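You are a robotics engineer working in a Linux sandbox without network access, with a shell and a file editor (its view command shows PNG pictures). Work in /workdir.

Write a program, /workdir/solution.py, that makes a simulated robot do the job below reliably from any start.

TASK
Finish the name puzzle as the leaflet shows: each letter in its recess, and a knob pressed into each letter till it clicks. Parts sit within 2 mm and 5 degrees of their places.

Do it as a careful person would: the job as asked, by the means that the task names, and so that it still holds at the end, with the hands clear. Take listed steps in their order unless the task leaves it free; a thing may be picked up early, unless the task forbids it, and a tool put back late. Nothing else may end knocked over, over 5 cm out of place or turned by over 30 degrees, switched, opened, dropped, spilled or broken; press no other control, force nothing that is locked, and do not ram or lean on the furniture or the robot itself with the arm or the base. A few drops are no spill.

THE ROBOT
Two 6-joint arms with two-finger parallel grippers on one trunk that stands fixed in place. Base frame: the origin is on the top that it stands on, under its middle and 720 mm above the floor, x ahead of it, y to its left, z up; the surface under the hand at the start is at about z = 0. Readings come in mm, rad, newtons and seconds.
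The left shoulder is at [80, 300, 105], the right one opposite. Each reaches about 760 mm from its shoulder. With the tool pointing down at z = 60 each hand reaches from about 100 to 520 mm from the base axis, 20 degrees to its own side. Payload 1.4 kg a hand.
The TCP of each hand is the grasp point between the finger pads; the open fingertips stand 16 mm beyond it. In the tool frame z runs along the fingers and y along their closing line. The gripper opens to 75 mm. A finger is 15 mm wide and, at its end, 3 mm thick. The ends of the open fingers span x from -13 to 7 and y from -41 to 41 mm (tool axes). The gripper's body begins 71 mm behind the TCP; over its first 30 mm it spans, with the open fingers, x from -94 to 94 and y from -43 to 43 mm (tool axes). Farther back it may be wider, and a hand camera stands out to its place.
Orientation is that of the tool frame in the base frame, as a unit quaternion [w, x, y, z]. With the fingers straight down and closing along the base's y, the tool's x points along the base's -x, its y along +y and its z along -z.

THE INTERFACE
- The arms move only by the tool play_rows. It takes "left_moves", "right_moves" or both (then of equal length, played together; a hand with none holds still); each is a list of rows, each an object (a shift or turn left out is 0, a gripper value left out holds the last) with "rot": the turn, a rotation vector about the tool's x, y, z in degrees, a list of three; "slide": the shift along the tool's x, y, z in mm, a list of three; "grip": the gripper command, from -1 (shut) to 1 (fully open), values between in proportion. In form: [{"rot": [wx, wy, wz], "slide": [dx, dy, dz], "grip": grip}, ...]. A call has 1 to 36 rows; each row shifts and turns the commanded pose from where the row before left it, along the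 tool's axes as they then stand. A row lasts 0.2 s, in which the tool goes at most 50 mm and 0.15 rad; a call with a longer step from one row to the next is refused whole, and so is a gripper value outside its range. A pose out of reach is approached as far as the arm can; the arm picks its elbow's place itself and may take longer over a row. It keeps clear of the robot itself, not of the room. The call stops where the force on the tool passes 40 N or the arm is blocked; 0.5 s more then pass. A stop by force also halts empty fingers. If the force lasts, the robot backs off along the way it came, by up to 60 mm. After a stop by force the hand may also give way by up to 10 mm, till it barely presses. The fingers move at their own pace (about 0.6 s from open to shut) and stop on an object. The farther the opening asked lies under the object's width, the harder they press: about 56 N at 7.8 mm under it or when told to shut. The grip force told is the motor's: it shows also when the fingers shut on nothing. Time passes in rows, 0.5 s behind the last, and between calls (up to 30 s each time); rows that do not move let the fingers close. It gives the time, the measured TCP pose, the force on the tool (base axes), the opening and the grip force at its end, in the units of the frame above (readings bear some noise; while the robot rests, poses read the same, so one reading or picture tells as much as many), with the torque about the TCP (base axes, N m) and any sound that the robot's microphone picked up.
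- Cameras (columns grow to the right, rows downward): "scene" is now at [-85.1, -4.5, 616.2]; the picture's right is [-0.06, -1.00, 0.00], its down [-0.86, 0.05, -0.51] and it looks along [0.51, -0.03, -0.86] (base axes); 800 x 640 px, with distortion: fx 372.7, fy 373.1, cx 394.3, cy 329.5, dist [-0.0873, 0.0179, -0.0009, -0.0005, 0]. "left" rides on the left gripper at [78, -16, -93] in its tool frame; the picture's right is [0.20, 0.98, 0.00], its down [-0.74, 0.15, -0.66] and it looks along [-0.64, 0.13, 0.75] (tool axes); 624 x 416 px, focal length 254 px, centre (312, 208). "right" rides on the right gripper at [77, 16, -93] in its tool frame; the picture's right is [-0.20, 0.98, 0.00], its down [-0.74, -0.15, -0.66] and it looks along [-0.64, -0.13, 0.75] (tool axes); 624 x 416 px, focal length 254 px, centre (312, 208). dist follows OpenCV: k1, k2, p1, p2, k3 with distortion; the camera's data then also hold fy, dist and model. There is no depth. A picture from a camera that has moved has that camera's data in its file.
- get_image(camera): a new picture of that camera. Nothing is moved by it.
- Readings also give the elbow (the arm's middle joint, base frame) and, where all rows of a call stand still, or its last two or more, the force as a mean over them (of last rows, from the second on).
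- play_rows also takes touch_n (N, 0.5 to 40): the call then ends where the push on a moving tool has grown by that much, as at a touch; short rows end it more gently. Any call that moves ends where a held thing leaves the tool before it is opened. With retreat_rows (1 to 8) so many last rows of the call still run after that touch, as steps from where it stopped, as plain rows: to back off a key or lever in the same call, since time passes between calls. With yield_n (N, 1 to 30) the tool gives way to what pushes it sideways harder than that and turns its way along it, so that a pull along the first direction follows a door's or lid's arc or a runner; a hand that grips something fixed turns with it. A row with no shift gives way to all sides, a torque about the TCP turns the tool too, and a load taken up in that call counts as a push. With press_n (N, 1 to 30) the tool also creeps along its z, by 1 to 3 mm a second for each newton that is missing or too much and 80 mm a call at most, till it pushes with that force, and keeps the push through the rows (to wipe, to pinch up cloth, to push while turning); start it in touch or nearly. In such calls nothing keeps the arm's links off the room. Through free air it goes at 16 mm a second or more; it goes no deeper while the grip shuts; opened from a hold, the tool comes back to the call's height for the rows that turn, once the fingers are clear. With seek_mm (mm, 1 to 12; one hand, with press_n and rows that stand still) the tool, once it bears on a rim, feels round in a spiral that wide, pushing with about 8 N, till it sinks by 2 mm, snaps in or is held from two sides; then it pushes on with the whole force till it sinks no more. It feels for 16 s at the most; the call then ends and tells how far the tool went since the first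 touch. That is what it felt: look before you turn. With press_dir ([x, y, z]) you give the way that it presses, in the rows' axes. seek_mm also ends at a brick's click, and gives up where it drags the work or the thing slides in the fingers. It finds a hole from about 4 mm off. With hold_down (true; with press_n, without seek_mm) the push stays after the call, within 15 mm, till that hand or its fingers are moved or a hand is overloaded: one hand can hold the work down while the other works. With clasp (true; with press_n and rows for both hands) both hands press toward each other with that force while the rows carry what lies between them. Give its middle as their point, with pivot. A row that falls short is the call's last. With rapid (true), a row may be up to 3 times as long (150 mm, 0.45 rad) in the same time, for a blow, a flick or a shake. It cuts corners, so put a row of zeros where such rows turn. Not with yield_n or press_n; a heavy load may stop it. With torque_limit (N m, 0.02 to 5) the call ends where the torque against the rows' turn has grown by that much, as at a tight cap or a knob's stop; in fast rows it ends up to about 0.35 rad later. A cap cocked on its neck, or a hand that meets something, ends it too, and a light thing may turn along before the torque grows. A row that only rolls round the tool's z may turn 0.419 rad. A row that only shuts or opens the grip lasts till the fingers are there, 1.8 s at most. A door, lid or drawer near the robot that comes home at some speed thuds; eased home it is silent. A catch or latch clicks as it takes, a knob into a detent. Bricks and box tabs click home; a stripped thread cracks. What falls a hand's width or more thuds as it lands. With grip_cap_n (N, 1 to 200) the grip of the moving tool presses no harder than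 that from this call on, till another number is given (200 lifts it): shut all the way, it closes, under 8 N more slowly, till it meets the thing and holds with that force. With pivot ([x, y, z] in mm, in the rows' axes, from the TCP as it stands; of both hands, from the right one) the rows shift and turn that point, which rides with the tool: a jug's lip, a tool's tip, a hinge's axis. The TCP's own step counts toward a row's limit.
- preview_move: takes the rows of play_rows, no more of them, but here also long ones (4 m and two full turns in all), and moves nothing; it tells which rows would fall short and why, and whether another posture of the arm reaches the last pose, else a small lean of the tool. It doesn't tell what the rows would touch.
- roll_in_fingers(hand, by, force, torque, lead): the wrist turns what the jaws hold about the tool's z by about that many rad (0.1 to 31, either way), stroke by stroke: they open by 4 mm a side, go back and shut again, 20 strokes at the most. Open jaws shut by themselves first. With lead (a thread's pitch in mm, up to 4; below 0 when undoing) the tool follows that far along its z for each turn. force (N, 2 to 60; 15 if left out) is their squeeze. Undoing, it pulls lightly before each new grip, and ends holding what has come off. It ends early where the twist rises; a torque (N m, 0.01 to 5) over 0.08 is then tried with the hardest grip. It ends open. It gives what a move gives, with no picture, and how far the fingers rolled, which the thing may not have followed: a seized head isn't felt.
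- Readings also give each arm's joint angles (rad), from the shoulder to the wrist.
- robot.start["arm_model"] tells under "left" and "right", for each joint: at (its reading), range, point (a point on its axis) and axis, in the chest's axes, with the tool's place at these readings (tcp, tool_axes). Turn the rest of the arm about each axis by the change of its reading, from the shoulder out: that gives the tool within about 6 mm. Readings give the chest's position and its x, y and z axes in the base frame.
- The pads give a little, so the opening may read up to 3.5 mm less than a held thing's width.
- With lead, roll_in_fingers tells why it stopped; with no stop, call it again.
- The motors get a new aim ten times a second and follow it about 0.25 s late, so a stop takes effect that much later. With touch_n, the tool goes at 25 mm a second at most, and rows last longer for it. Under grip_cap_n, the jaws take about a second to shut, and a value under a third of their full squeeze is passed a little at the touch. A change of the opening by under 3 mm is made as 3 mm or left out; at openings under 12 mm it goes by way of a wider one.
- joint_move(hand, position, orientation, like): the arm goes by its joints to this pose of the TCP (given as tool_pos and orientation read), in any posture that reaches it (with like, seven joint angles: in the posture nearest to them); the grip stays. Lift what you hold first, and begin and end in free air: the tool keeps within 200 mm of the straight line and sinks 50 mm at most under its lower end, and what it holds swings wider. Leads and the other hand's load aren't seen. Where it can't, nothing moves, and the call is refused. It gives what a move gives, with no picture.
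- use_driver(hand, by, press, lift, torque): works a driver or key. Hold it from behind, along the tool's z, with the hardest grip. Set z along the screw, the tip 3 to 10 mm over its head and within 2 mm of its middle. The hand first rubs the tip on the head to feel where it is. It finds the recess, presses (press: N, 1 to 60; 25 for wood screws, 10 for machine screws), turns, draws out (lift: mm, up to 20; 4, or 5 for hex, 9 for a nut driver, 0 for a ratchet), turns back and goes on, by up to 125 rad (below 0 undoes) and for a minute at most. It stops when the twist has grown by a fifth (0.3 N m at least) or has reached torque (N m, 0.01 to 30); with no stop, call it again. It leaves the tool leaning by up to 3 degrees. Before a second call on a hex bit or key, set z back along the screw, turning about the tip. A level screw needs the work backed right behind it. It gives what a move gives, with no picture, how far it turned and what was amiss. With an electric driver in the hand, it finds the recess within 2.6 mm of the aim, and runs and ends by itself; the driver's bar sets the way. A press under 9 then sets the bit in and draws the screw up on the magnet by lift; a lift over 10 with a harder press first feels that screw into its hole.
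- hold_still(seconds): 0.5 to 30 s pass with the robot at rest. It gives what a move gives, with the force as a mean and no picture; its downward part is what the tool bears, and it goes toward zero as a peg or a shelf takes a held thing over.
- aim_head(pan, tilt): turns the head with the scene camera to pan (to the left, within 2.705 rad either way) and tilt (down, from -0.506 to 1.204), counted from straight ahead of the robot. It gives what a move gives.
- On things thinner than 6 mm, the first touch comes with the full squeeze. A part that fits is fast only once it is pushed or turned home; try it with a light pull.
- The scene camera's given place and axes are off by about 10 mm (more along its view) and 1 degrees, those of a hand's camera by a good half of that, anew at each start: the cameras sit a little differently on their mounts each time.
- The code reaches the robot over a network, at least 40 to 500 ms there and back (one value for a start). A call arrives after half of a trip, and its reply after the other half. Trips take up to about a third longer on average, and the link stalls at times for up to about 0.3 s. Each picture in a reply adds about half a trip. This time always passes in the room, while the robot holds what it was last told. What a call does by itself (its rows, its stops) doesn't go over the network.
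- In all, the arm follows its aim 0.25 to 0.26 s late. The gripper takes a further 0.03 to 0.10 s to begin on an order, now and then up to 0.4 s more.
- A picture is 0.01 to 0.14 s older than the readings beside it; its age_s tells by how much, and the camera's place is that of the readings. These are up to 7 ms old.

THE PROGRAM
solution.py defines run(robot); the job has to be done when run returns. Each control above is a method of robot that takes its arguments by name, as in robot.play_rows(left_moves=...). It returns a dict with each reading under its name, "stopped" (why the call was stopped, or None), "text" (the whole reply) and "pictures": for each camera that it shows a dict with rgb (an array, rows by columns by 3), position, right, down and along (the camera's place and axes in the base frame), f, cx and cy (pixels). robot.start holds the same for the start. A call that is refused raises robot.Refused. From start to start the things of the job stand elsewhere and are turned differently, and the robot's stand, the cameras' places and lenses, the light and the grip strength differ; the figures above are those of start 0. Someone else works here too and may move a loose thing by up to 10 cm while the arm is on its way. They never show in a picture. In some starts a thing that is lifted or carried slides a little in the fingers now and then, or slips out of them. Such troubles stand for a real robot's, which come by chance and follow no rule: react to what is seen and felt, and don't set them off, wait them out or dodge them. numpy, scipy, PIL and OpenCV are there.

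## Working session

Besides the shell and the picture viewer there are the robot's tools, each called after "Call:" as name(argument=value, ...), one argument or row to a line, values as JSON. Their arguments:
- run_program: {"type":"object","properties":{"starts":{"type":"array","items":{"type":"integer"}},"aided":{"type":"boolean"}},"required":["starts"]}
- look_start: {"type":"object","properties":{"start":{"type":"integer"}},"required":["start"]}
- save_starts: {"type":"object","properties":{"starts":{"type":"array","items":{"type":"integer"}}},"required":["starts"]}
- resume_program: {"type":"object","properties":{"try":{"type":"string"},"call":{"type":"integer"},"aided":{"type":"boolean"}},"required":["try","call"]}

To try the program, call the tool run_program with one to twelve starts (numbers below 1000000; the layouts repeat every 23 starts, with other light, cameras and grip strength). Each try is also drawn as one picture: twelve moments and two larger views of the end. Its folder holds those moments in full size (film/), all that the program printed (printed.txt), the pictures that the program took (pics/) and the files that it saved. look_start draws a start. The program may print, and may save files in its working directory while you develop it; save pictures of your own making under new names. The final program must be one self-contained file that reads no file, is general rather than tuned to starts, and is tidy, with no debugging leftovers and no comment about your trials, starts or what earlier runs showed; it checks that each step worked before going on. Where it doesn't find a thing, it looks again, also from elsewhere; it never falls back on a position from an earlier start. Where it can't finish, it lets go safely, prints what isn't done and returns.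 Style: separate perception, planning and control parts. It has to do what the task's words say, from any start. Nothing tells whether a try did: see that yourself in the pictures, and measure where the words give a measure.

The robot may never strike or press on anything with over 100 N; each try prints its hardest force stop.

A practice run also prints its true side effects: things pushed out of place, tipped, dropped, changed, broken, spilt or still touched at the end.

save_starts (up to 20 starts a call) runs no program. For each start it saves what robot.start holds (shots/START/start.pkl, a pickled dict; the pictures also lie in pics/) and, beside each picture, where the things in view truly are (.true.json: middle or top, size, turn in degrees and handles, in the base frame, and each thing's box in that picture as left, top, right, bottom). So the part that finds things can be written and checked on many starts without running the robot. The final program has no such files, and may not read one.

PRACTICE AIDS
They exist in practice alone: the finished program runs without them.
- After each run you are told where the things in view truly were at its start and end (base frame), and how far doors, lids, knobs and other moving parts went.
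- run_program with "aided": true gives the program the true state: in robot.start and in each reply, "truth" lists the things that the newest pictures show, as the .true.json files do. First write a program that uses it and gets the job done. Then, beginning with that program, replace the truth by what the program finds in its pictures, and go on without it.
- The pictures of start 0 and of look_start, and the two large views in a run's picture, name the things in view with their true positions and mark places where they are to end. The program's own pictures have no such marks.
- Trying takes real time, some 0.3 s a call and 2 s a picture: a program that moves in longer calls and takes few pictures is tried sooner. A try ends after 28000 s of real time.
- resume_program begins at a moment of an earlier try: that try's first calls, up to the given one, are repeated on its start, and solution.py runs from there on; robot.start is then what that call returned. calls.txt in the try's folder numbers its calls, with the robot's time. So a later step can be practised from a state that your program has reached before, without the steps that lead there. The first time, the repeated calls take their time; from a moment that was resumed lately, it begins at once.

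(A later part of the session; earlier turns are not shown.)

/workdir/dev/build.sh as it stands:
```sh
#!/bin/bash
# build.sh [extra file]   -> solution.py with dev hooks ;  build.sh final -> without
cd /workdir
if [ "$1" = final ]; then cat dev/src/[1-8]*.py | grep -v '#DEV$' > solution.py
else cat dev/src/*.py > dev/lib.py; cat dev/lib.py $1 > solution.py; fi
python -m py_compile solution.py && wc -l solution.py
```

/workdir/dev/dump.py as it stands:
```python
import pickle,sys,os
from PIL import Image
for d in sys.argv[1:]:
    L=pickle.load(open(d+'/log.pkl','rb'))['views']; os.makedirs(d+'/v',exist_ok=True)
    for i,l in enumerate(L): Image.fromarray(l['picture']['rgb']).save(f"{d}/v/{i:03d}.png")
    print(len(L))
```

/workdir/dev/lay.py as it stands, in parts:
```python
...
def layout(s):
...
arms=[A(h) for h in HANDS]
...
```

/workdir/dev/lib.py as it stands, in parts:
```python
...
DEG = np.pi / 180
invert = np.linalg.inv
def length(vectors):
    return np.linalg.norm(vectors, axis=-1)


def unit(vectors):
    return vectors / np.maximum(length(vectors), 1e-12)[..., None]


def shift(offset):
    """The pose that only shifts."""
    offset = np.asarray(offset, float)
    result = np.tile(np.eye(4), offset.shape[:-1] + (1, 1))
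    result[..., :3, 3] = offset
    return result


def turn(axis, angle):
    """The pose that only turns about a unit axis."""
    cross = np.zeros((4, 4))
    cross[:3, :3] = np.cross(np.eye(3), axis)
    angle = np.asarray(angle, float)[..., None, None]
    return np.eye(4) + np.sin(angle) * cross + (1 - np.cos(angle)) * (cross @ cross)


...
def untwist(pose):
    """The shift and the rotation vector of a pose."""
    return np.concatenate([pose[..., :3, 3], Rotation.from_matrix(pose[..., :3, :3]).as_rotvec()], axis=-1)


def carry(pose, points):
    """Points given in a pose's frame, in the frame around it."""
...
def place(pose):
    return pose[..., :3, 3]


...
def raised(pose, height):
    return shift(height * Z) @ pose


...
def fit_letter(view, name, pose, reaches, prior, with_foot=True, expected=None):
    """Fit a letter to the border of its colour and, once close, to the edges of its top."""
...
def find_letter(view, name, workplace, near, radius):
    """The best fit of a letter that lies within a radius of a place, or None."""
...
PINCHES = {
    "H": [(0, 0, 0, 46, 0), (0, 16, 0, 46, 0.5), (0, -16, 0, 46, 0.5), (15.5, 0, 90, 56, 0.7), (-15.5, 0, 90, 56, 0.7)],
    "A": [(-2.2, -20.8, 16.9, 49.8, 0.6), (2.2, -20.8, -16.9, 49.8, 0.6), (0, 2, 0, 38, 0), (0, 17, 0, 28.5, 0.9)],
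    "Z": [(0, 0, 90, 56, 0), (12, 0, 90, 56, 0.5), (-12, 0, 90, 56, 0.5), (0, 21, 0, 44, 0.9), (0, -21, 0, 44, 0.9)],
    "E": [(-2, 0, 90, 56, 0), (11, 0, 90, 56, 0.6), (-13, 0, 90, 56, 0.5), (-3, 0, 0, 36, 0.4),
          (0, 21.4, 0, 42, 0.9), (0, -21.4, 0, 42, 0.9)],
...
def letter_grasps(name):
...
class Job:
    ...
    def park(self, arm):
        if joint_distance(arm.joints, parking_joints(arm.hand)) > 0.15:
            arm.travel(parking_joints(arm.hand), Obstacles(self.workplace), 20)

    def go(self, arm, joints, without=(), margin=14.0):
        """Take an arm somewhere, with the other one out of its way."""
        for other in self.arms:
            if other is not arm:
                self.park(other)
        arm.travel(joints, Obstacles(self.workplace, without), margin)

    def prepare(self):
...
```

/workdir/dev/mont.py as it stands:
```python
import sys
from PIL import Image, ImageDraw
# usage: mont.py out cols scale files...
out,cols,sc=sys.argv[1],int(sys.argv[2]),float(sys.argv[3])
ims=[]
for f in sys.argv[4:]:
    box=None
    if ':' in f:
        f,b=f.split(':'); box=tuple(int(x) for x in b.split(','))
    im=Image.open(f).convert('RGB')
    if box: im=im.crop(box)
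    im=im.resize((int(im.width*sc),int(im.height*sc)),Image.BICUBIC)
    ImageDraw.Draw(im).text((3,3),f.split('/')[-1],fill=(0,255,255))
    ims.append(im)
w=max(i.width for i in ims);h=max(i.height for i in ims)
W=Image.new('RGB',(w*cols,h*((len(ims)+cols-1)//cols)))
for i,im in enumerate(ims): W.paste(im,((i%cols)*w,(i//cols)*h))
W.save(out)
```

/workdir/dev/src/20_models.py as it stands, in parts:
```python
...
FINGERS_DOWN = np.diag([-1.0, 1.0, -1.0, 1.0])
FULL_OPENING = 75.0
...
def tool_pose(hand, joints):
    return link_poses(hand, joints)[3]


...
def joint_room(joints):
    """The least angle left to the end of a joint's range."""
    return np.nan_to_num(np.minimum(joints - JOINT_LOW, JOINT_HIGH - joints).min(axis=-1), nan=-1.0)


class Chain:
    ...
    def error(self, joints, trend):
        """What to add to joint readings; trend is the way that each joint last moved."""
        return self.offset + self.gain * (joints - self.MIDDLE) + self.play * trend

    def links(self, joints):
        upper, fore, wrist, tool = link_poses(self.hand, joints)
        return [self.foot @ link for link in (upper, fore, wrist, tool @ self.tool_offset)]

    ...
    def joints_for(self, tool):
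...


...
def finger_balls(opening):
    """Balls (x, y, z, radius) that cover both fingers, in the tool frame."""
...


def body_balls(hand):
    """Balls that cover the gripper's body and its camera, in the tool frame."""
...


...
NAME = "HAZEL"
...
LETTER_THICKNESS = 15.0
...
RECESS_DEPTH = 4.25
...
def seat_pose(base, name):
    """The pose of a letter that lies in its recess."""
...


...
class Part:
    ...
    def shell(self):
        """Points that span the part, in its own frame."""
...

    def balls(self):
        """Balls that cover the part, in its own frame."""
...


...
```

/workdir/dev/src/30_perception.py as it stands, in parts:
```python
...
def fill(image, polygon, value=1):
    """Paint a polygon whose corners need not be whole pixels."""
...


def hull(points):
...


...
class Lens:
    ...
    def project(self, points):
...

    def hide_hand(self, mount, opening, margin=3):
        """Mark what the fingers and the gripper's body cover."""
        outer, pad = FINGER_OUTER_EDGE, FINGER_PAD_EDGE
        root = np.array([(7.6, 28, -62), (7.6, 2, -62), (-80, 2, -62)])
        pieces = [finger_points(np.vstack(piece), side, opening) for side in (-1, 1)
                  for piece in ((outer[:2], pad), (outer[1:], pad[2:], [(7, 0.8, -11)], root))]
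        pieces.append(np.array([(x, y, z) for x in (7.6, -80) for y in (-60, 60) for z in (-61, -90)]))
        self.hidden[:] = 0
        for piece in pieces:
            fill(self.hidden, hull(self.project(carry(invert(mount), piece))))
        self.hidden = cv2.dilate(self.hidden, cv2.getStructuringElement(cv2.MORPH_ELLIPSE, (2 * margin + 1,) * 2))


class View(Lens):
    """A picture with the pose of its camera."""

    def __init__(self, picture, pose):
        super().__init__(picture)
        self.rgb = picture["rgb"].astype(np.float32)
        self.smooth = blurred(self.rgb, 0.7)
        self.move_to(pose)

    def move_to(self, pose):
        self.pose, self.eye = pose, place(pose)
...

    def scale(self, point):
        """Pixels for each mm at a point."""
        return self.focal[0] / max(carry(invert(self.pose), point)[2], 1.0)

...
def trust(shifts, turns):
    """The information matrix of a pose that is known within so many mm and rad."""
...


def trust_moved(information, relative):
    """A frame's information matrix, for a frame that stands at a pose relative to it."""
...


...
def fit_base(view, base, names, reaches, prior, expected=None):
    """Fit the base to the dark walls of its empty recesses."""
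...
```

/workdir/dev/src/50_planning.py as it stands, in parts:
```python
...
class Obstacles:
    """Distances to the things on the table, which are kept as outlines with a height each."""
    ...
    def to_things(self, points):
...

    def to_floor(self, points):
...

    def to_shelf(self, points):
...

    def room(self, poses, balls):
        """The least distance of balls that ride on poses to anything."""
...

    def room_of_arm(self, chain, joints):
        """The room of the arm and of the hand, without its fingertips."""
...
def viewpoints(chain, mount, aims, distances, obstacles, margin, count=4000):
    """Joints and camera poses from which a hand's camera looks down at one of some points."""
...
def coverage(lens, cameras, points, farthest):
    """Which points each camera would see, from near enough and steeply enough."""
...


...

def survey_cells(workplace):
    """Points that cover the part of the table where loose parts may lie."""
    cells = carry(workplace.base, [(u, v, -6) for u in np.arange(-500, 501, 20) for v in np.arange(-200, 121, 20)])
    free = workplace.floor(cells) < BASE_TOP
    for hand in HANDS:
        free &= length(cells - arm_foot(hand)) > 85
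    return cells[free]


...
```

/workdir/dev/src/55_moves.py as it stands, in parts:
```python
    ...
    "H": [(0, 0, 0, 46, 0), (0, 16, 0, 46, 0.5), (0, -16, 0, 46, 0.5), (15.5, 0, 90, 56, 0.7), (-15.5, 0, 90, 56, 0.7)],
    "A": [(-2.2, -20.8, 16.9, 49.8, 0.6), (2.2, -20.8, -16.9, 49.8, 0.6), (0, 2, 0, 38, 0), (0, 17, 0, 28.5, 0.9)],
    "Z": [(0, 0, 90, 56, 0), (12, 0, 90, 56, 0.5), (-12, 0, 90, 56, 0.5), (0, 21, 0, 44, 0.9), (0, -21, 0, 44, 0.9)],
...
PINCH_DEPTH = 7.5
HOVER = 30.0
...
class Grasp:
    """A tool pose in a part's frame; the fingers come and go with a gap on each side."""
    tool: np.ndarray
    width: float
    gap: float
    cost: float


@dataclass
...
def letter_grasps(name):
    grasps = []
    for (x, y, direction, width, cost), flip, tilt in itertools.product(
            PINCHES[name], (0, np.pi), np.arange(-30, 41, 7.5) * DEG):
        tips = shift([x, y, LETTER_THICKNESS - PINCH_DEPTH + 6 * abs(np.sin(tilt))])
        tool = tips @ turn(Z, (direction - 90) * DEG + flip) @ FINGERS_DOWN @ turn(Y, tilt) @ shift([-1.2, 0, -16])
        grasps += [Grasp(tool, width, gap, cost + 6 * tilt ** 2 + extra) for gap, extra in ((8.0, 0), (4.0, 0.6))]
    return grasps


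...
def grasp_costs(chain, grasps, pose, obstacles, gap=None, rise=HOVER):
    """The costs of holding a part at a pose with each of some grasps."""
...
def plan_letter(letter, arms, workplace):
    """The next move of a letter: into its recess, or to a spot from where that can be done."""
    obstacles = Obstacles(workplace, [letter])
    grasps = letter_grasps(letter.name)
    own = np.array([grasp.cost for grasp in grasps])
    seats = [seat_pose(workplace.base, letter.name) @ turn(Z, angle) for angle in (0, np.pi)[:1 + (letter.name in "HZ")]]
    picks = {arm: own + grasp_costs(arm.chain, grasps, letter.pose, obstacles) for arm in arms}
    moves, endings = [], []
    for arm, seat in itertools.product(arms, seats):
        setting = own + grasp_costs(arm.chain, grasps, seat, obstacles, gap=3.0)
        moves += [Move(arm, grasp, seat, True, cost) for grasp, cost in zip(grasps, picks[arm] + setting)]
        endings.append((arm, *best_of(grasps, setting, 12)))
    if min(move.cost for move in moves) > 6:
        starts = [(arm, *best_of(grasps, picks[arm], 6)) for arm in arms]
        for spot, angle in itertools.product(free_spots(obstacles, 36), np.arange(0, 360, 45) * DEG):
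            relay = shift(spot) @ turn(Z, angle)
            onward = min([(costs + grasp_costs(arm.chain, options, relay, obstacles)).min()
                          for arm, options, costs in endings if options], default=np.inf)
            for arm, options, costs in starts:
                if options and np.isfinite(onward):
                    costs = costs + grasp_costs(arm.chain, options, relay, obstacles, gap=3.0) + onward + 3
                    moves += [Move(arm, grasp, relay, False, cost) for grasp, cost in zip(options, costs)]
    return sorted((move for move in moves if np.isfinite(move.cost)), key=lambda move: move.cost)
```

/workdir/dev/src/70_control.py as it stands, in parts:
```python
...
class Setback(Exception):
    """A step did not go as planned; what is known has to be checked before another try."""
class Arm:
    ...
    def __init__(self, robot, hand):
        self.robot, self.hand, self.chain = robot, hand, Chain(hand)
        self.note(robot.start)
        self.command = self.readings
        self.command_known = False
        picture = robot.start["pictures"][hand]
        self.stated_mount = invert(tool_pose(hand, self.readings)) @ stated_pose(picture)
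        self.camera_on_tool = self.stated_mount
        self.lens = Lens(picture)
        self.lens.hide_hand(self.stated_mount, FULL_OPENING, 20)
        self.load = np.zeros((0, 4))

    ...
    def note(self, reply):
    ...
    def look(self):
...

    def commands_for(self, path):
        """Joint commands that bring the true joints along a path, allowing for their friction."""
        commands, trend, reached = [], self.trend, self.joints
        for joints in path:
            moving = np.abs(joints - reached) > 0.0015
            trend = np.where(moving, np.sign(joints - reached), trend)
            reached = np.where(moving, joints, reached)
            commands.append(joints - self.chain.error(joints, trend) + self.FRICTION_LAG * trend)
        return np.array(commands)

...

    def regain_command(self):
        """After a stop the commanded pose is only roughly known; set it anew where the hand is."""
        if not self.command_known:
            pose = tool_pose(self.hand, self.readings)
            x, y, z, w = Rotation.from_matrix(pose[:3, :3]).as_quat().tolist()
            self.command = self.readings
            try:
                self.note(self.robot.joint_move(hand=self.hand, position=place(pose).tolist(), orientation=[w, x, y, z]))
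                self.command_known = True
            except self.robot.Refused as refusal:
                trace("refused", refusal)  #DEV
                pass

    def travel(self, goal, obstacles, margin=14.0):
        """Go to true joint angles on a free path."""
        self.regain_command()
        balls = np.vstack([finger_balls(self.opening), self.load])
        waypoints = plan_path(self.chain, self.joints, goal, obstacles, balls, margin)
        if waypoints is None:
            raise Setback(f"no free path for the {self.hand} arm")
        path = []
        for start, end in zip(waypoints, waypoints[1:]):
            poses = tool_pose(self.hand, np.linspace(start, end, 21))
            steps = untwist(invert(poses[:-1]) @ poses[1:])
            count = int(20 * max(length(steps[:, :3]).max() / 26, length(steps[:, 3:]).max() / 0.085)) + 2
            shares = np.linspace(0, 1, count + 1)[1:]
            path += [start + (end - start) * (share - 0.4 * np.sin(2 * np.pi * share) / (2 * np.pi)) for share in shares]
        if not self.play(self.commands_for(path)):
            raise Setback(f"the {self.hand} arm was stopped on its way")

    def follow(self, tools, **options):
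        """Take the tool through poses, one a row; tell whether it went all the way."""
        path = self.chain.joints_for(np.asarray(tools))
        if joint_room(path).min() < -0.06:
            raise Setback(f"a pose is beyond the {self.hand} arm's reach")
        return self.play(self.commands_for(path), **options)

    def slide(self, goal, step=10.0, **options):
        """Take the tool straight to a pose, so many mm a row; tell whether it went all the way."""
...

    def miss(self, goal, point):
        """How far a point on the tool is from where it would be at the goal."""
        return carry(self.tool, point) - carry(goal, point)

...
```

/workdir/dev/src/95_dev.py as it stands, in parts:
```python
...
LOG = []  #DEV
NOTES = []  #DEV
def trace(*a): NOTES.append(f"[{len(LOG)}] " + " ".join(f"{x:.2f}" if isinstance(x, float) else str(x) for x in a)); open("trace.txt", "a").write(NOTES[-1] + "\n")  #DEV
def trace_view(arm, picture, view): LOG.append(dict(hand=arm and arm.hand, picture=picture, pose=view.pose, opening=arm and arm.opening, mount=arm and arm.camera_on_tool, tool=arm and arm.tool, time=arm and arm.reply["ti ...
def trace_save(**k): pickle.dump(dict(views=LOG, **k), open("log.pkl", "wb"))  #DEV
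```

```bash
cd /workdir; cat > dev/d1.py <<'EOF'
from lay import *
for s,n in [(1,'L'),(5,'H'),(7,'H'),(7,'L'),(8,'L'),(16,'A'),(16,'L'),(19,'L')]:
    W=layout(s)
    for k in NAME[:NAME.index(n)]:
        if k in W.letters: W.letters[k].pose=seat_pose(W.base,k)
    L=W.letters[n]; O=Obstacles(W,[L]); G=letter_grasps(n)[1::2]; a=arms[int(place(L.pose)[1]<0)]
    T=L.pose@np.array([g.tool for g in G]); J=a.chain.joints_for(np.array([T,raised(T,30)])); sl=joint_room(J).min(0); ar=O.room_of_arm(a.chain,J); fr=np.array([O.room(t,finger_balls(g.width+8)) for t,g in zip(T,G)])
    sc=np.minimum(np.minimum(np.nan_to_num(ar.min(0),nan=-99)-4,fr),sl*100); print(s,n,place(L.pose))
    for k in np.argsort(-sc)[:3]:
        u,f,w,t=a.chain.links(J[0,k]); B=np.vstack([body_balls(a.hand),finger_balls(60)]); P=carry(t,B[:,:3]); r=[(x-B[:,3]) for x in (O.to_things(P),O.to_floor(P),O.to_shelf(P))]
        print('  ',PINCHES[n][k//20],'tilt',-30+7.5*(k%10),'slack %.2f'%sl[k],ar[:,k],'%.1f'%fr[k],J[0,k],[(round(x.min()),B[x.argmin(),:3].round().tolist()) for x in r])
EOF
python dev/d1.py
```

```text
1 L [376.  191.    6.5]
   (0, -20.4, 0, 40, 0.6) tilt -30.0 slack 0.74 [-6.61  1.23] -6.3 [-0.41 -0.07  2.31  0.4   0.17  0.31] [(28, [4.0, -32.0, 4.0]), (9, [6.0, -31.0, 15.0]), (-7, [-84.0, 43.0, -60.0])]
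   (10, -20.4, 90, 15.2, 1.1) tilt 0.0 slack 0.44 [ -7.42 -10.72] 8.0 [-0.51  0.3   1.86  0.98 -0.   -1.11] [(34, [-26.0, -34.0, -14.0]), (8, [6.0, -31.0, 15.0]), (-1, [0.0, 35.0, -79.0])]
   (10, -20.4, 90, 15.2, 1.1) tilt 7.5 slack 0.39 [-10.96 -10.2 ] 8.1 [-0.57  0.37  1.8   1.04  0.11 -1.05] [(29, [-26.0, -34.0, -14.0]), (8, [-4.0, 31.0, 15.0]), (0, [0.0, 35.0, -79.0])]
5 H [ 370.  -227.     6.5]
   (-15.5, 0, 90, 56, 0.7) tilt -30.0 slack 0.68 [-10.44  -1.87] -10.8 [ 0.25 -0.13  2.37  0.38 -0.04 -0.06] [(21, [4.0, 33.0, -4.0]), (9, [6.0, 31.0, 15.0]), (-10, [-84.0, -43.0, -60.0])]
   (0, 16, 0, 46, 0.5) tilt 0.0 slack 0.45 [-14.47 -13.  ] 1.0 [ 0.42  0.27  1.9   0.97 -0.    1.33] [(17, [-18.0, 33.0, -4.0]), (8, [6.0, 31.0, 15.0]), (-11, [0.0, -35.0, -79.0])]
   (0, 16, 0, 46, 0.5) tilt 7.5 slack 0.43 [-15.06 -13.  ] 1.7 [ 0.49  0.32  1.87  1.   -0.12  1.26] [(15, [-18.0, 33.0, -4.0]), (8, [-4.0, 31.0, 15.0]), (-10, [0.0, -35.0, -79.0])]
7 H [ 369.  -349.     6.5]
   (0, -16, 0, 46, 0.5) tilt -30.0 slack 0.66 [-3.27  3.93] -3.2 [-0.19 -0.16  2.39  0.39  0.08  0.14] [(37, [3.0, 34.0, -14.0]), (9, [6.0, 31.0, 15.0]), (-3, [-84.0, 43.0, -60.0])]
   (0, 0, 0, 46, 0) tilt -30.0 slack 0.72 [-13.    -9.01] -13.0 [-0.18 -0.09  2.34  0.38  0.07  0.13] [(45, [84.0, 16.0, -102.0]), (9, [6.0, -31.0, 15.0]), (-13, [-84.0, -43.0, -60.0])]
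   (0, -16, 0, 46, 0.5) tilt -22.5 slack 0.80 [-13.   -10.97] -13.0 [-0.18 -0.04  2.25  0.54  0.05  0.13] [(40, [4.0, -32.0, 4.0]), (9, [6.0, 31.0, 15.0]), (-13, [-84.0, -43.0, -60.0])]
7 L [365.  370.    6.5]
   (-12, 16, 0, 16, 1.0) tilt -30.0 slack 0.66 [2.21 8.37] 2.2 [ 0.24 -0.16  2.39  0.4  -0.12 -0.21] [(1, [6.0, -31.0, 15.0]), (9, [6.0, -31.0, 15.0]), (2, [-84.0, -43.0, -60.0])]
   (-12, 16, 0, 16, 1.0) tilt -22.5 slack 0.80 [-11.63  -6.53] -11.6 [ 0.22 -0.05  2.26  0.55 -0.08 -0.2 ] [(0, [6.0, -31.0, 15.0]), (9, [6.0, -31.0, 15.0]), (-12, [-84.0, -43.0, -60.0])]
   (-12, 0, 0, 16, 0.3) tilt -30.0 slack 0.71 [-13.    -4.57] -13.0 [ 0.23 -0.1   2.34  0.39 -0.11 -0.2 ] [(14, [4.0, -32.0, 4.0]), (9, [6.0, -31.0, 15.0]), (-13, [-84.0, -43.0, -60.0])]
8 L [361.  364.    6.5]
   (-12, 16, 0, 16, 1.0) tilt -30.0 slack 0.68 [-2.4   4.64] 3.2 [ 0.31 -0.15  2.37  0.48 -0.3  -0.55] [(25, [4.0, 32.0, 4.0]), (9, [6.0, 31.0, 15.0]), (-2, [-84.0, 43.0, -60.0])]
   (-12, 0, 90, 56, 0.2) tilt 22.5 slack 0.37 [-3.2  -0.43] 8.3 [-0.2   0.1   2.24  0.76  0.39 -1.69] [(29, [-84.0, 43.0, -60.0]), (8, [-4.0, -31.0, 15.0]), (10, [0.0, 35.0, -79.0])]
   (-12, 0, 90, 56, 0.2) tilt 15.0 slack 0.29 [-1.41 -3.26] 5.4 [-0.12  0.09  2.19  0.81  0.26 -1.77] [(43, [-84.0, 43.0, -60.0]), (8, [-4.0, 31.0, 15.0]), (6, [-5.0, 43.0, -60.0])]
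16 A [ 155.  -302.     6.5]
   (0, 17, 0, 28.5, 0.9) tilt 30.0 slack 0.18 [-1.21 -0.91] 8.3 [ 0.1   0.2   2.23  1.23 -0.04  0.07] [(12, [-84.0, 43.0, -60.0]), (8, [-4.0, -31.0, 15.0]), (56, [-44.0, 0.0, -166.0])]
   (0, 2, 0, 38, 0) tilt 37.5 slack 0.14 [-4.36 -5.29] 5.1 [ 0.1   0.29  2.23  1.27 -0.05  0.06] [(1, [-84.0, 43.0, -60.0]), (7, [-84.0, -43.0, -60.0]), (67, [-44.0, 0.0, -166.0])]
   (0, 17, 0, 28.5, 0.9) tilt 22.5 slack 0.24 [-10.35  -7.23] 8.3 [ 0.09  0.06  2.3   1.17 -0.03  0.08] [(3, [84.0, 16.0, -102.0]), (8, [-4.0, -31.0, 15.0]), (80, [-44.0, 0.0, -166.0])]
16 L [376.  294.    6.5]
   (-12, 16, 0, 16, 1.0) tilt 22.5 slack 0.56 [-3.3  -1.77] 3.9 [ 0.4   0.18  2.14  0.85 -0.39  1.5 ] [(7, [-12.0, 32.0, 4.0]), (8, [-4.0, -31.0, 15.0]), (-2, [84.0, -16.0, -102.0])]
   (-12, 16, 0, 16, 1.0) tilt 30.0 slack 0.58 [-7.49  1.02] 2.3 [ 0.46  0.23  2.15  0.84 -0.52  1.42] [(6, [-12.0, 32.0, 4.0]), (8, [-4.0, 31.0, 15.0]), (5, [84.0, -16.0, -102.0])]
   (-12, 0, 0, 16, 0.3) tilt 22.5 slack 0.50 [-7.68 -6.98] 8.3 [ 0.34  0.17  2.15  0.82 -0.39  1.56] [(15, [-26.0, 34.0, -14.0]), (8, [-4.0, 31.0, 15.0]), (-6, [84.0, -16.0, -102.0])]
19 L [364.  256.    6.5]
   (10, -20.4, 90, 15.2, 1.1) tilt -30.0 slack 0.66 [-7.15  0.8 ] -5.9 [-0.08 -0.16  2.4   0.38  0.    0.01] [(10, [5.0, 32.0, 10.0]), (9, [6.0, -31.0, 15.0]), (-7, [-84.0, 43.0, -60.0])]
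   (10, -20.4, 90, 15.2, 1.1) tilt -22.5 slack 0.80 [-13.   -14.08] -13.0 [-0.08 -0.05  2.26  0.54  0.    0.01] [(11, [5.0, 32.0, 10.0]), (9, [6.0, -31.0, 15.0]), (-13, [-84.0, -43.0, -60.0])]
   (-12, 0, 90, 56, 0.2) tilt -30.0 slack 0.74 [-13.65 -15.8 ] -13.0 [-0.15 -0.07  2.32  0.37  0.04  0.07] [(37, [4.0, 33.0, -4.0]), (9, [6.0, -31.0, 15.0]), (-14, [-84.0, 35.0, -79.0])]
```

```bash
cd /workdir; python - <<'EOF'
def sub(f,a,b,n=1):
    s=open(f).read(); assert a in s,(f,a); open(f,'w').write(s.replace(a,b) if n==0 else s.replace(a,b,n))
sub('dev/src/55_moves.py','np.arange(-30, 41, 7.5)','np.arange(-48, 37, 6)')
sub('dev/src/55_moves.py','(0, 2, 0, 38, 0), (0, 17, 0, 28.5, 0.9)],','(0, 2, 0, 38, 0), (0, 17, 0, 28.5, 0.9),\n          (9.8, 0, 90, 56, 1.2), (-9.8, 0, 90, 56, 1.2)],')
EOF
dev/build.sh; python dev/lay.py | grep -E "FAIL|/(3|4)[0-9]"
```

```text
1330 solution.py
1:  H:r2.4/12 A:r1.5/12 Z:l2.4/0 E:r0.6/0 L:l8.3/42> L:r1.0/6 1.4s
2:  H:l1.2/6 A:r4.4/6> A:l1.2/12 Z:l0.5/0 E:r6.8/30 L:l8.4/30> L:l1.0/0 2.6s
4:  H:r1.2/12 A:r1.5/6 Z:l2.1/12 E:r5.5/30 L:l5.4/24 0.7s
5:  H:r8.7/42> H:l1.1/6 A:r1.6/12 Z:l1.6/12 E:r0.7/6 L:l6.6/24> L:r0.9/0 2.1s
7:  H:r7.4/36 Z:l3.0/6 E:r1.4/12 L:l8.1/36> L:r0.9/0 1.8s
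8:  H:l1.9/18 A:l1.2/12 Z:l0.8/0 E:r2.1/6 L:l8.6/36> L:r1.0/0 1.3s
9:  H:l1.2/6 A:l3.7/12 Z:l0.5/0 E:r6.6/30> E:l0.5/0 L:l3.8/0 1.2s
16:  H:r1.3/12 A:r9.3/30> A:l1.3/12 Z:l1.4/12 E:r0.5/0 L:l10.9/48> L:r0.9/0 1.7s
17:  H:FAIL A:r5.6/24> A:r1.3/12 Z:l0.7/6 E:r1.6/12 L:l10.3/30> L:r1.3/0 2.4s
18:  H:l1.2/12 A:r5.5/30 E:r3.6/12 L:l6.6/24> L:r0.9/0 1.2s
19:  H:r1.3/12 A:r3.6/18 Z:l0.8/6 L:l8.8/42> L:r1.0/0 1.2s
```

```bash
cd /workdir; for s in 3 11 14 21; do grep -E "\] (left|right)" runs/011_start$s/trace.txt | sed 's/\[[^]]*\] //; s/\[[^]]*\]//' | tr '\n' ' ' | sed 's/  */ /g'; echo; echo; done; head -c 1500 runs/011_start3/calls.txt
```

```text
left [ 1.85 5.31 7.18 -2.94 1.48 1.25] left [-1.76 -7.18 12.49 -7.35 7.01 4.2 ] left [-2.52 -0.82 5.47 -8.57 -3.75 7.79] left [-0.3 -1.08 1.57 3.55 -3.38 2.09] left [ 0.3 -3.64 8.3 -1.17 3.39 0.3 ] left [-0.26 0.75 0.59 -1.05 -0.66 1.45] left [-0.64 -0.66 -1.28 3.94 -2.8 0.68] left [ 1.62 6.55 0.86 -3.31 -0.93 1.56] right [-1.67 1.68 9.85 -6.88 -2.04 -1.38] right [-5.43 6.46 4.48 -1.01 -2.6 3.15] right [-3.93 7.47 7.68 -7.52 -0.07 2.68] right [-4.46 -6.16 3.53 -5.01 2.35 8.46] 

left [-1.58 2.06 -1.35 1.76 2.54 6.12] left [-1.93 3.83 -2.84 15.17 -1.69 -0.18] left [-2.4 6.36 -3.86 7.26 3.87 2.24] left [-10.66 0.98 -1.42 8.28 -1.6 0.82] right [ 9.28 -1.05 11.85 0.17 -3.55 -4.09] right [-1.27 -6.46 11.7 -3.32 6.17 0.36] right [-1.81 -2.02 10.81 -2.88 5.78 -3.23] right [ 3. 0.45 9.66 -0.5 -5.18 -5.23] right [ 3.54 -9.39 13.36 -3.77 -0.66 -1.24] right [-0.93 -9.14 13.89 -8.31 -0.36 -1.6 ] right [-1.86 2.88 -5.07 -1.56 0.03 -0.45] 

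left [ 0.97 -1.9 0.09 -2.95 -1.02 0.31] left [-0.83 -2.18 -3.38 2.83 -4.23 -3.01] left [ 0.54 0.35 -4.81 -4.72 1.2 -4.71] left [-3.38 -3.26 -2.06 4.03 -1.94 2.17] left [ 3.39 0.43 -4.66 2.75 4.71 -10.31] left [ 4.92 0.19 -0.86 -0.84 -5.8 -8.19] left [ 0.2 7.98 -2.69 4.45 -2.19 -3.23] left [-2.9 16.98 -2.56 4.79 2.76 -5.44] right [-1.51 11.6 -2.19 3.01 -4.44 2.51] right [-4.13 2.49 5.56 -3.97 3.77 2.62] right [-1.95 -1.98 1.72 2.16 1.85 0.04] right [ 1.43 -1.15 2.83 -5.59 0.81 2.68] 

left [ 2.16 -9.41 18.56 4.08 1.97 1.05] left [-0.54 2.22 -6.79 -1.91 -2.45 -1.73] left [ 6.35 11.66 -10.33 6.31 -0.17 -4.15] left [ 8.45 -8.61 1.36 6.41 2.62 -5.93] left [-4.28 8.3 -4.51 6.22 -4.94 6.65] left [-0.99 0.32 -2.47 -1.42 4.66 4.02] left [-0.44 3.66 -7.54 3.58 2.8 0.62] left [-2.89 -1.42 -8.65 9.41 1. -0.6 ] right [-6.23 6.84 1.18 13.39 1.14 8.94] right [-3.81 5.77 -1.37 2.38 0.33 8.83] right [-2.22 0.49 2.22 -5.75 -1.37 1.73] 

1 1.3 s joint_move
2 6.3 s play_rows
3 7.2 s joint_move
4 12.3 s play_rows
5 13.5 s aim_head
6 13.6 s get_image
7 20.6 s play_rows
8 20.7 s get_image
9 23.5 s play_rows
10 23.6 s get_image
11 29.0 s play_rows
12 29.2 s get_image
13 32.2 s play_rows
14 32.3 s get_image
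15 40.4 s play_rows
16 45.9 s play_rows
17 46.0 s get_image
18 48.8 s play_rows
19 49.0 s get_image
20 52.2 s play_rows
21 52.3 s get_image
22 63.1 s play_rows
23 68.1 s play_rows
24 76.5 s play_rows
25 79.6 s play_rows
26 79.7 s get_image
27 82.1 s play_rows
28 82.3 s get_image
29 84.5 s play_rows
30 84.6 s get_image
31 88.0 s play_rows
32 88.1 s get_image
33 96.8 s play_rows
34 99.1 s play_rows
35 99.2 s get_image
36 101.8 s play_rows
37 102.0 s get_image
38 104.8 s play_rows
39 104.9 s get_image
40 118.2 s play_rows
41 122.8 s play_rows
42 130.9 s play_rows
43 133.5 s play_rows
44 133.7 s get_image
45 137.7 s play_rows
46 137.8 s get_image
47 142.1 s play_rows
48 142.2 s get_image
49 147.1 s play_rows
50 147.2 s get_image
51 151.2 s play_rows
52 151.4 s get_image
53 159.5 s play_rows
54 160.3 s play_rows
55 160.5 s get_image
56 163.3 s play_rows
57 163.4 s get_image
58 167.2 s play_rows
59 167.4 s get_image
60 170.4 s play_rows
61 176.8 s play_rows
62 176.9 s get_image
63 179.3 s play_rows
64 179.4 s get_image
65 183.5 s play_rows
66 183.6 s get_image
67 188.4 s play_rows
68 188.6 s get_image
```

```bash
cd /workdir/dev/src; python - <<'EOF'
def sub(f,a,b,n=1):
    s=open(f).read(); assert a in s,(f,a); open(f,'w').write(s.replace(a,b) if n==0 else s.replace(a,b,n))
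f='55_moves.py'
sub(f,'''    for (x, y, direction, width, cost), flip, tilt in itertools.product(
            PINCHES[name], (0, np.pi), np.arange(-48, 37, 6) * DEG):
        tips = shift([x, y, LETTER_THICKNESS - PINCH_DEPTH + 6 * abs(np.sin(tilt))])
        tool = tips @ turn(Z, (direction - 90) * DEG + flip) @ FINGERS_DOWN @ turn(Y, tilt) @ shift([-1.2, 0, -16])
        grasps += [Grasp(tool, width, gap, cost + 6 * tilt ** 2 + extra) for gap, extra in ((8.0, 0), (4.0, 0.6))]
''','''    for (x, y, direction, width, cost), flip, skew, tilt in itertools.product(
            PINCHES[name], (0, 180), (0, -12, 12), np.arange(-48, 37, 6) * DEG):
        tips = shift([x, y, LETTER_THICKNESS - PINCH_DEPTH + 6 * abs(np.sin(tilt))])
        tool = tips @ turn(Z, (direction + flip + skew - 90) * DEG) @ FINGERS_DOWN @ turn(Y, tilt) @ shift([-1.2, 0, -16])
        grasps += [Grasp(tool, width, gap + 2 * bool(skew), cost + 6 * tilt ** 2 + 1.5 * bool(skew) + extra,
                         exact=not skew and tilt > -27 * DEG) for gap, extra in ((7.5, 0), (4.0, 0.6))]
''')
sub(f,'''    gap: float
    cost: float
''','''    gap: float
    cost: float
    exact: bool = True  # false where it will only do for laying the part down again
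''')
sub(f,'''        setting = own + grasp_costs(arm.chain, grasps, seat, obstacles, gap=3.0)
''','''        setting = own + inexact + grasp_costs(arm.chain, grasps, seat, obstacles, gap=3.0)
''')
sub(f,'''    seats = [''','''    inexact = np.array([0 if grasp.exact else np.inf for grasp in grasps])
    seats = [''')
f='70_control.py'
s=open(f).read(); i=s.index('    def commands_for'); j=s.index('    def regain_command')
s=s[:i]+'''    def move(self, path, **options):
        """Take the true joints along a path, one posture a row; tell whether they went all the way.

        The commands lead each joint by its friction and by the droop that the last move showed.
        """
        commands, reached = [], self.joints
        for joints in path:
            moving = np.abs(joints - reached) > 0.0005
            self.direction = np.where(moving, np.sign(joints - reached), self.direction)
            reached = np.where(moving, joints, reached)
            lead = self.droop + self.FRICTION_LAG * self.direction
            commands.append(reached - self.chain.error(reached, np.tanh(lead / 0.004)) + lead)
        poses = tool_pose(self.hand, np.vstack([self.command, commands]))
        rows = [{"slide": step[:3].tolist(), "rot": (step[3:] / DEG).tolist()}
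                for step in untwist(invert(poses[:-1]) @ poses[1:])] + [{}]
        for first in range(0, len(rows), 36):
            if not self.play(rows[first:first + 36], **options):
                self.lose_command()
                return False
        self.command = commands[-1]
        self.droop = np.clip(self.command - self.readings - self.FRICTION_LAG * self.direction, -0.03, 0.03)
        PLAYS.append((self.hand, len(path), path[-1], self.command, self.readings, self.direction, self.joints))  #DEV
        return True

    def play(self, rows, **options):
        """Play rows; tell whether all of them were played."""
        self.note(self.robot.play_rows(**{self.hand + "_moves": rows}, **options))
        short = any("out of reach" in key for key in self.reply)
        if short or self.reply["stopped"]: trace("stopped", self.reply["stopped"], [v for k, v in self.reply.items() if "out of reach" in k])  #DEV
        return not (short or self.reply["stopped"])

    def lose_command(self):
        self.command, self.command_known = self.readings, False
        self.droop = np.zeros(6)

'''+s[j:]
s=s.replace('''        self.command = self.readings
        self.command_known = False
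''','''        self.direction = np.zeros(6)
        self.lose_command()
''')
s=s.replace('''        if not self.play(self.commands_for(path)):''','''        self.droop = np.zeros(6)
        if not self.move(path):''').replace('return self.play(self.commands_for(path), **options)','return self.move(path, **options)')
i=s.index('    def miss')
s=s[:i]+'''    def settle(self, goal, tolerance, tries=4):
        """Take the tool straight to a pose and correct it there, till the fingertips are near enough."""
        for _ in range(tries):
            if not self.slide(goal, 8.0):
                raise Setback(f"the {self.hand} hand met something")
            miss = untwist(invert(goal @ shift(16 * Z)) @ self.tool @ shift(16 * Z))
            trace("  miss", miss * [1, 1, 1, 57, 57, 57])  #DEV
            if length(miss[:3]) < tolerance and length(miss[3:]) < tolerance / 50:
                break

    def press(self, force, rows, **options):
        """Press straight down with a force."""
        self.play([{}] * rows, press_n=force, press_dir=(-self.tool[2, :3]).tolist(), **options)
        trace("press", force, options, {k: v for k, v in self.reply.items() if not k.startswith(("left", "right", "chest", "head", "text", "pictures"))}, self.reply[self.hand + "_contact_force"])  #DEV
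        self.lose_command()

    def grip(self, opening, force=200.0):
        """Open to a width, or shut with a force."""
        self.play([{"grip": float(np.clip(2 * opening / FULL_OPENING - 1, -1, 1))}, {}, {}], grip_cap_n=force)


'''
open(f,'w').write(s)
sub('30_perception.py','''    def hide_hand(''','''    def hide(self, points, margin=3):
        """Mark what a convex thing covers, given by points in the camera's frame."""
        covered = np.zeros_like(self.hidden)
        fill(covered, hull(self.project(points)))
        self.hidden |= cv2.dilate(covered, cv2.getStructuringElement(cv2.MORPH_ELLIPSE, (2 * margin + 1,) * 2))

    def hide_hand(''')
s=open('30_perception.py').read(); i=s.index('            fill(self.hidden, hull(self.project(carry(invert(mount)'); j=s.index('\n\nclass View')
s=s[:i]+'            self.hide(carry(invert(mount), piece), margin)\n'+s[j:]
s=s.replace('''    def scale(self, point):''','''    def hide_part(self, part):
        points = carry(invert(self.pose) @ part.pose, part.shell())
        if points[:, 2].min() > 10:
            self.hide(points)

    def scale(self, point):''')
open('30_perception.py','w').write(s)
sub('95_dev.py','NOTES = []','PLAYS = []  #DEV\nNOTES = []')
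sub('95_dev.py','dict(views=LOG,','dict(views=LOG, plays=PLAYS,')
sub('50_planning.py','def survey_cells(','''def close_view(arm, part, obstacles):
    """Joints from which a hand's camera sees a part from near by and from above; or None."""
    joints, cameras = viewpoints(arm.chain, arm.camera_on_tool, place(part.pose)[None], (150, 230), obstacles, 16, 2500)
    points = carry(part.pose, part.shell() * 1.5)
    keep = coverage(arm.lens, cameras, points, 300).all(axis=1)
    sights = place(cameras) - place(part.pose)
    costs = length(sights) / 100 - 3 * unit(sights)[:, 2] + 0.5 * np.abs(joints[:, 5])
    return joints[keep][costs[keep].argmin()] if keep.any() else None


def survey_cells(''')
EOF
cd /workdir; cat > dev/e6.py <<'EOF'
def D(p): return untwist(p)*[1,1,1,57.3,57.3,57.3]
class J(Job):
    def inspect(self, arm, letter):
        arm.grip(75)
        self.go(arm, close_view(arm, letter, Obstacles(self.workplace)))
        fit = find_letter(arm.look(), letter.name, self.workplace, place(letter.pose), 120)
        trace('inspect', letter.name, fit and (D(invert(letter.pose)@fit.pose), fit.support, fit.count))
        letter.pose = fit.pose
    def in_hand(self, arm, letter, held):
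        view = arm.look()
        fit = fit_letter(view, letter.name, arm.tool @ held, (7, 5, 3, 2, 2), trust_moved(trust((3, 1, 2), (0.02, 0.06, 0.04)), held))
        trace('in hand', D(invert(arm.tool @ held) @ fit.pose), fit.support, fit.count, arm.opening)
        letter.pose = fit.pose
        return invert(arm.tool) @ fit.pose, view
    def base_in(self, view, base):
        for part in self.workplace.parts: view.hide_part(part)
        fit = fit_base(view, base, [n for n in NAME if not (n in self.workplace.letters and self.workplace.letters[n].done)], (4, 3, 2, 2), trust(1.2, 0.004))
        trace('base', D(invert(base) @ fit.pose), fit.support, fit.count)
        return fit.pose
    def letter(self, letter):
        W = self.workplace
        arm = plan_letter(letter, self.arms, W)[0].arm
        self.inspect(arm, letter)
        move = plan_letter(letter, self.arms, W)[0]; arm, grasp = move.arm, move.grasp
        trace('move', letter.name, arm.hand, move.final, move.cost, grasp.width, np.arcsin(grasp.tool[2,0])/DEG)
        arm.grip(grasp.width + 2 * grasp.gap)
        self.go(arm, arm.chain.joints_for(raised(letter.pose @ grasp.tool, HOVER)))
        fit = fit_letter(arm.look(), letter.name, letter.pose, (8, 5, 3, 2, 2), trust((4, 4, 1.5), (0.02, 0.02, 0.05)))
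        trace('hover', D(invert(letter.pose) @ fit.pose), fit.support, fit.count, place(fit.pose))
        letter.pose = fit.pose
        goal = letter.pose @ grasp.tool
        arm.settle(raised(goal, 12), 1.5); arm.settle(goal, 0.8)
        arm.grip(0, 40); trace('grip', arm.opening, grasp.width)
        held = invert(arm.tool) @ letter.pose
        arm.slide(raised(arm.tool, HOVER))
        held, _ = self.in_hand(arm, letter, held)
        arm.load = np.c_[carry(held, letter.balls()[:, :3]), letter.balls()[:, 3]]
        self.go(arm, arm.chain.joints_for(raised(move.goal @ invert(held), 60 if move.final else HOVER)), [letter])
        held, view = self.in_hand(arm, letter, held)
        if move.final:
            seat = invert(W.base) @ move.goal
            base = self.base_in(view, W.base)
            arm.settle(raised(base @ seat @ invert(held), 16), 1.0)
            arm.settle(raised(base @ seat @ invert(held), RECESS_DEPTH + 2.5), 0.35, 6)
            held2, view = self.in_hand(arm, letter, held)
            self.base_in(view, base)
            trace('before', D(invert(base @ seat) @ arm.tool @ held))
            arm.press(6, 8)
            trace('after', D(invert(base @ seat) @ arm.tool @ held))
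            if place(invert(base @ seat) @ arm.tool @ held)[2] > 1.5:
                arm.press(10, 8, seek_mm=3)
                trace('after', D(invert(base @ seat) @ arm.tool @ held))
            self.in_hand(arm, letter, held)
            letter.done = True
        else:
            arm.settle(raised(move.goal @ invert(held), 0.5), 1.0)
        letter.pose = move.goal
        arm.grip(grasp.width + 7); arm.load = np.zeros((0, 4))
        trace('open', D(invert(move.goal) @ arm.tool @ held))
        t = raised(arm.tool, HOVER); arm.slide(t); trace('up', D(invert(t) @ arm.tool))
        fit = fit_letter(arm.look(), letter.name, letter.pose, (8, 5, 3, 2, 2), trust((4, 4, 3), (0.05, 0.05, 0.05)))
        trace('result', D(invert(letter.pose) @ fit.pose), fit.support, fit.count)
        if not move.final: letter.pose = fit.pose
def run(robot):
    job = J(robot)
    try:
        job.prepare()
        for n in NAME:
            L = job.workplace.letters.get(n)
            while L and not L.done: job.letter(L)
        for a in job.arms: job.park(a)
    finally:
        trace_save(base=job.workplace.base)
EOF
dev/build.sh dev/e6.py; python dev/lay.py | grep -E "FAIL|^(17|7|16):"
```

```text
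1450 solution.py
7:  H:r8.2/42> H:l1.1/6 Z:l3.0/6 E:r1.4/12 L:l8.0/36> L:r0.9/0 2.5s
16:  H:r1.3/12 A:r9.0/24> A:r1.2/12 Z:l1.4/12 E:r0.5/0 L:l10.1/30> L:r1.1/6 2.5s
17:  H:r8.1/24> H:l1.3/12 A:r5.6/24> A:r1.3/12 Z:l0.7/6 E:r1.6/12 L:l10.3/30> L:r1.3/0 3.4s
```

Call:
run_program(
  starts=[10],
)

```text
start 10: the program crashed; ended at 190 s after 88 calls; force stops 0; side effects: none; picture: runs/012_start10/film.png
truly, at the start (base frame, mm): puzzle letter middle [302.0, -254.0, 14.0], turned -88.0 degrees; puzzle letter middle [157.0, -130.0, 14.0], turned -9.0 degrees; puzzle letter middle [198.0, 499.0, 11.0], turned -24.0 degrees; puzzle letter middle [189.0, -269.0, 14.0], turned 30.0 degrees; puzzle letter middle [329.0, 270.0, 14.0], turned -175.0 degrees; puzzle knob middle [368.0, 394.0, 12.0], turned 80.0 degrees; puzzle knob middle [196.0, 356.0, 12.0], turned 53.0 degrees; puzzle knob middle [225.0, -108.0, 12.0], turned -135.0 degrees; puzzle knob middle [188.0, -196.0, 12.0], turned -151.0 degrees; name puzzle base middle [295.0, 50.0, 12.0], turned -90.0 degrees; project board middle [275.0, 50.0, 8.0], turned -90.0 degrees; leaflet middle [516.0, -1.0, 273.0], turned -92.0 degrees; yellow t-shirt middle [140.0, 640.0, 32.0], its own corners (two of the hem, then the upper outer ends) [[144.0, 561.0, 1.0], [141.0, 633.0, 1.0], [244.0, 679.0, 1.0], [65.0, 579.0, 1.0]], the middle of its top edge [165.0, 734.0, 2.0], 21% lying open; filled resin mould middle [700.0, 330.0, 146.0], turned 90.0 degrees; gift tag rack middle [715.0, -260.0, 147.0], turned 90.0 degrees; round gift tag middle [715.0, -332.0, 154.0], turned 90.0 degrees
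truly, at the end (base frame, mm): puzzle letter middle [298.0, 178.0, 25.0], turned -89.0 degrees; puzzle letter middle [146.0, -198.0, 12.0], turned -31.0 degrees; puzzle letter middle [189.0, -269.0, 14.0], turned 30.0 degrees; puzzle letter middle [329.0, 270.0, 14.0], turned -175.0 degrees; puzzle knob middle [367.0, 394.0, 12.0], turned 80.0 degrees; puzzle knob middle [196.0, 356.0, 12.0], turned 53.0 degrees; puzzle knob middle [225.0, -108.0, 12.0], turned -134.0 degrees; puzzle knob middle [188.0, -196.0, 12.0], turned -151.0 degrees; name puzzle base middle [295.0, 50.0, 12.0], turned -90.0 degrees; project board middle [275.0, 50.0, 8.0], turned -90.0 degrees; yellow t-shirt middle [140.0, 640.0, 32.0], its own corners (two of the hem, then the upper outer ends) [[144.0, 561.0, 1.0], [141.0, 633.0, 1.0], [244.0, 679.0, 1.0], [65.0, 579.0, 1.0]], the middle of its top edge [165.0, 734.0, 2.0], 21% lying open; leaflet middle [516.0, -1.0, 273.0], turned -92.0 degrees
Traceback (most recent call last):
  File "solution.py", line 1447, in run
    while L and not L.done: job.letter(L)
                            ~~~~~~~~~~^^^
  File "solution.py", line 1415, in letter
    self.go(arm, arm.chain.joints_for(raised(move.goal @ invert(held), 60 if move.final else HOVER)), [letter])
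    ~~~~~~~^^^^^^^^^^^^^^^^^^^^^^^^^^^^^^^^^^^^^^^^^^^^^^^^^^^^^^^^^^^^^^^^^^^^^^^^^^^^^^^^^^^^^^^^^^^^^^^^^^^^
  File "solution.py", line 1324, in go
    arm.travel(joints, Obstacles(self.workplace, without), margin)
    ~~~~~~~~~~^^^^^^^^^^^^^^^^^^^^^^^^^^^^^^^^^^^^^^^^^^^^^^^^^^^^
  File "solution.py", line 1256, in travel
    raise Setback(f"the {self.hand} arm was stopped on its way")
<run_path>.Setback: the right arm was stopped on its way
```

```bash
cd /workdir; grep -v "\] base" runs/012_start10/trace.txt | cut -c1-400 | tail -62; grep "\] base" runs/012_start10/trace.txt | tail -2
```

```text
[1] mount [-1.64 -2.95  4.92 -0.35  0.27  0.17]
[8] calibrated [303.44  47.84  18.  ] -90.24 0.53 [-0.3  0.3 -0.2 -1.2  0.4 -0.8 -0.6  0.7  0.4 -0.5 -0.6  0.1  0.2  0.6 -0.4 -0.1 -0.6  0.  -0.1 -0.3  0.2  0.3  0.3 -0.   0.8  0.1 -0.3 -0.6 -0.3  0.1]
[8] mount [ 5.38 -3.43 -5.59  0.64  0.19  0.41]
[15] calibrated [302.42  49.19  18.  ] -90.29 0.65 [-0.3  0.2  0.3 -0.5 -0.1 -2.3  0.3  0.2 -0.2 -0.1 -1.   0.   0.2  0.3 -0.  -0.   0.6 -0.2  0.1 -0.3  0.8 -0.4  0.4 -0.  -1.4 -0.  -0.6  1.2 -0.8  0.2]
[15] H [ 309.62 -256.72    3.59] -88.61
[15] A [ 162.44 -130.74    5.29] -9.01
[15] E [ 195.16 -270.15    5.22] 29.37
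[15] L [338.15 269.95   6.74] -175.14
[16] inspect H (array([   0.26,   -3.35,    3.79,   -6.26,    2.08, -179.83]), np.float64(0.8503401360544217), 125)
[16] move H right True 4.00 56 -24.00
[17] hover [ 2.45 -1.08 -1.64  0.6   2.79 -0.72] 0.77 117 [ 307.32 -254.45    5.91]
[17]   miss [-0.73  0.49  1.85 -0.4  -0.33  0.24]
[17]   miss [ 0.46 -0.62 -0.07  0.02 -0.03 -0.39]
[17]   miss [-0.34  0.32 -1.8   0.26 -0.03  0.08]
[17]   miss [-0.05  0.32  1.55 -0.17 -0.03  0.1 ]
[17]   miss [-0.21 -1.47 -1.84  0.4   0.15 -0.34]
[17]   miss [ 0.61  0.69  0.45  0.07 -0.11  0.39]
[17] grip 55.20 56
[18] in hand [ 1.93  0.44 -0.73 -0.09  1.47 -1.32] 0.91 123 55.20
[19] in hand [-0.04 -0.18  0.19 -0.51 -0.53 -1.15] 0.82 108 55.20
[19]   miss [ 8.    1.43  7.13 -0.44  0.96  0.37]
[19]   miss [-3.16  0.48 -3.08  0.14 -0.23 -0.16]
[19]   miss [-1.82 -1.12 -1.1   0.21 -0.24 -0.28]
[19]   miss [ 3.71 -0.36  1.13 -0.22  0.24  0.68]
[19]   miss [-2.22 -2.36 -2.75  0.66 -0.19 -0.2 ]
[19]   miss [ 0.9   2.35  1.62 -0.38  0.03 -0.03]
[19]   miss [-3.94 -0.72 -3.83  0.28 -0.18 -0.14]
[19]   miss [ 1.82  0.02  1.99 -0.01  0.17  0.15]
[19]   miss [ 0.46  0.79 -1.08 -0.18  0.   -0.16]
[19]   miss [-2.36 -2.67 -2.96  0.37 -0.46  0.13]
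[20] in hand [-0.26  0.49  0.09  0.84  0.24  1.85] 0.90 121 55.20
[20] before [ 1.04 -2.51 10.8  -0.29 -0.44 -0.2 ]
[20] press 6 {} {'stopped': None, 'time_s': 144.5} [1.0, 1.9, 6.3]
[20] after [ 3.93 -5.04  3.72 -0.63 -1.19 -0.48]
[20] press 10 {'seek_mm': 3} {'stopped': None, 'time_s': 161.5, 'the right tool went since the first touch': [0.0, -0.5, -1.9]} [-1.3, -6.2, 9.8]
[20] after [ 6.23 -2.53  2.66 -4.13 -5.79 -0.89]
[21] in hand [ 1.96 -0.02 -0.78  1.03 -0.04  1.23] 0.85 115 55.20
[21] open [ 6.59 -5.85 -0.89 -4.74 -5.48 -1.71]
[21] up [18.37  8.83 17.1  -1.78  3.54  0.62]
[22] result [ 5.7  -2.14  2.56 -9.14  0.49  1.37] 0.84 131
[23] inspect A (array([ 0.59, -0.72,  1.83,  1.82, -4.44, -0.22]), np.float64(0.9782608695652174), 90)
[23] move A right True 2.38 38 -12.00
[24] hover [-1.16  2.36 -1.26 -0.24  0.59  0.17] 0.84 98 [ 162.27 -129.01    5.83]
[24]   miss [-1.18 -0.07  0.38 -0.09  0.51 -0.08]
[24]   miss [ 0.62 -0.92 -0.38 -0.01  0.09  0.34]
[24]   miss [ 1.45 -0.24  0.41  0.03  0.24 -0.03]
[24]   miss [-1.69  1.01 -0.83 -0.12 -0.29 -0.08]
[24]   miss [ 1.45  0.88  0.63 -0.14  0.24 -0.22]
[24] stopped stopped in row 1 (right hand): the held thing left the tool; the commanded pose is now the measured one []
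[24] grip 9.40 38
[25] in hand [-0. -0.  0. -0.  0.  0.] 0.00 0 0.00
[25] stopped None ['row 18 (row 18: joint 4 at its end (1 is at the shoulder); short by 9.0 mm and 0.052 rad)']
[19] base [0.19 0.61 0.85 0.13 0.12 0.06] 1.00 91
[20] base [ 0.66  0.2   0.37  0.07 -0.06 -0.12] 0.98 52
```

```bash
cd /workdir; python dev/dump.py runs/012_start10; python dev/mont.py dev/m1.png 3 0.9 runs/012_start10/v/0{15..25}.png
```

```text
25Traceback (most recent call last):
  File "/workdir/dev/mont.py", line 10, in <module>
    im=Image.open(f).convert('RGB')
       ~~~~~~~~~~^^^
    fp = builtins.open(filename, "rb")
FileNotFoundError: [Errno 2] No such file or directory: 'runs/012_start10/v/025.png'
```

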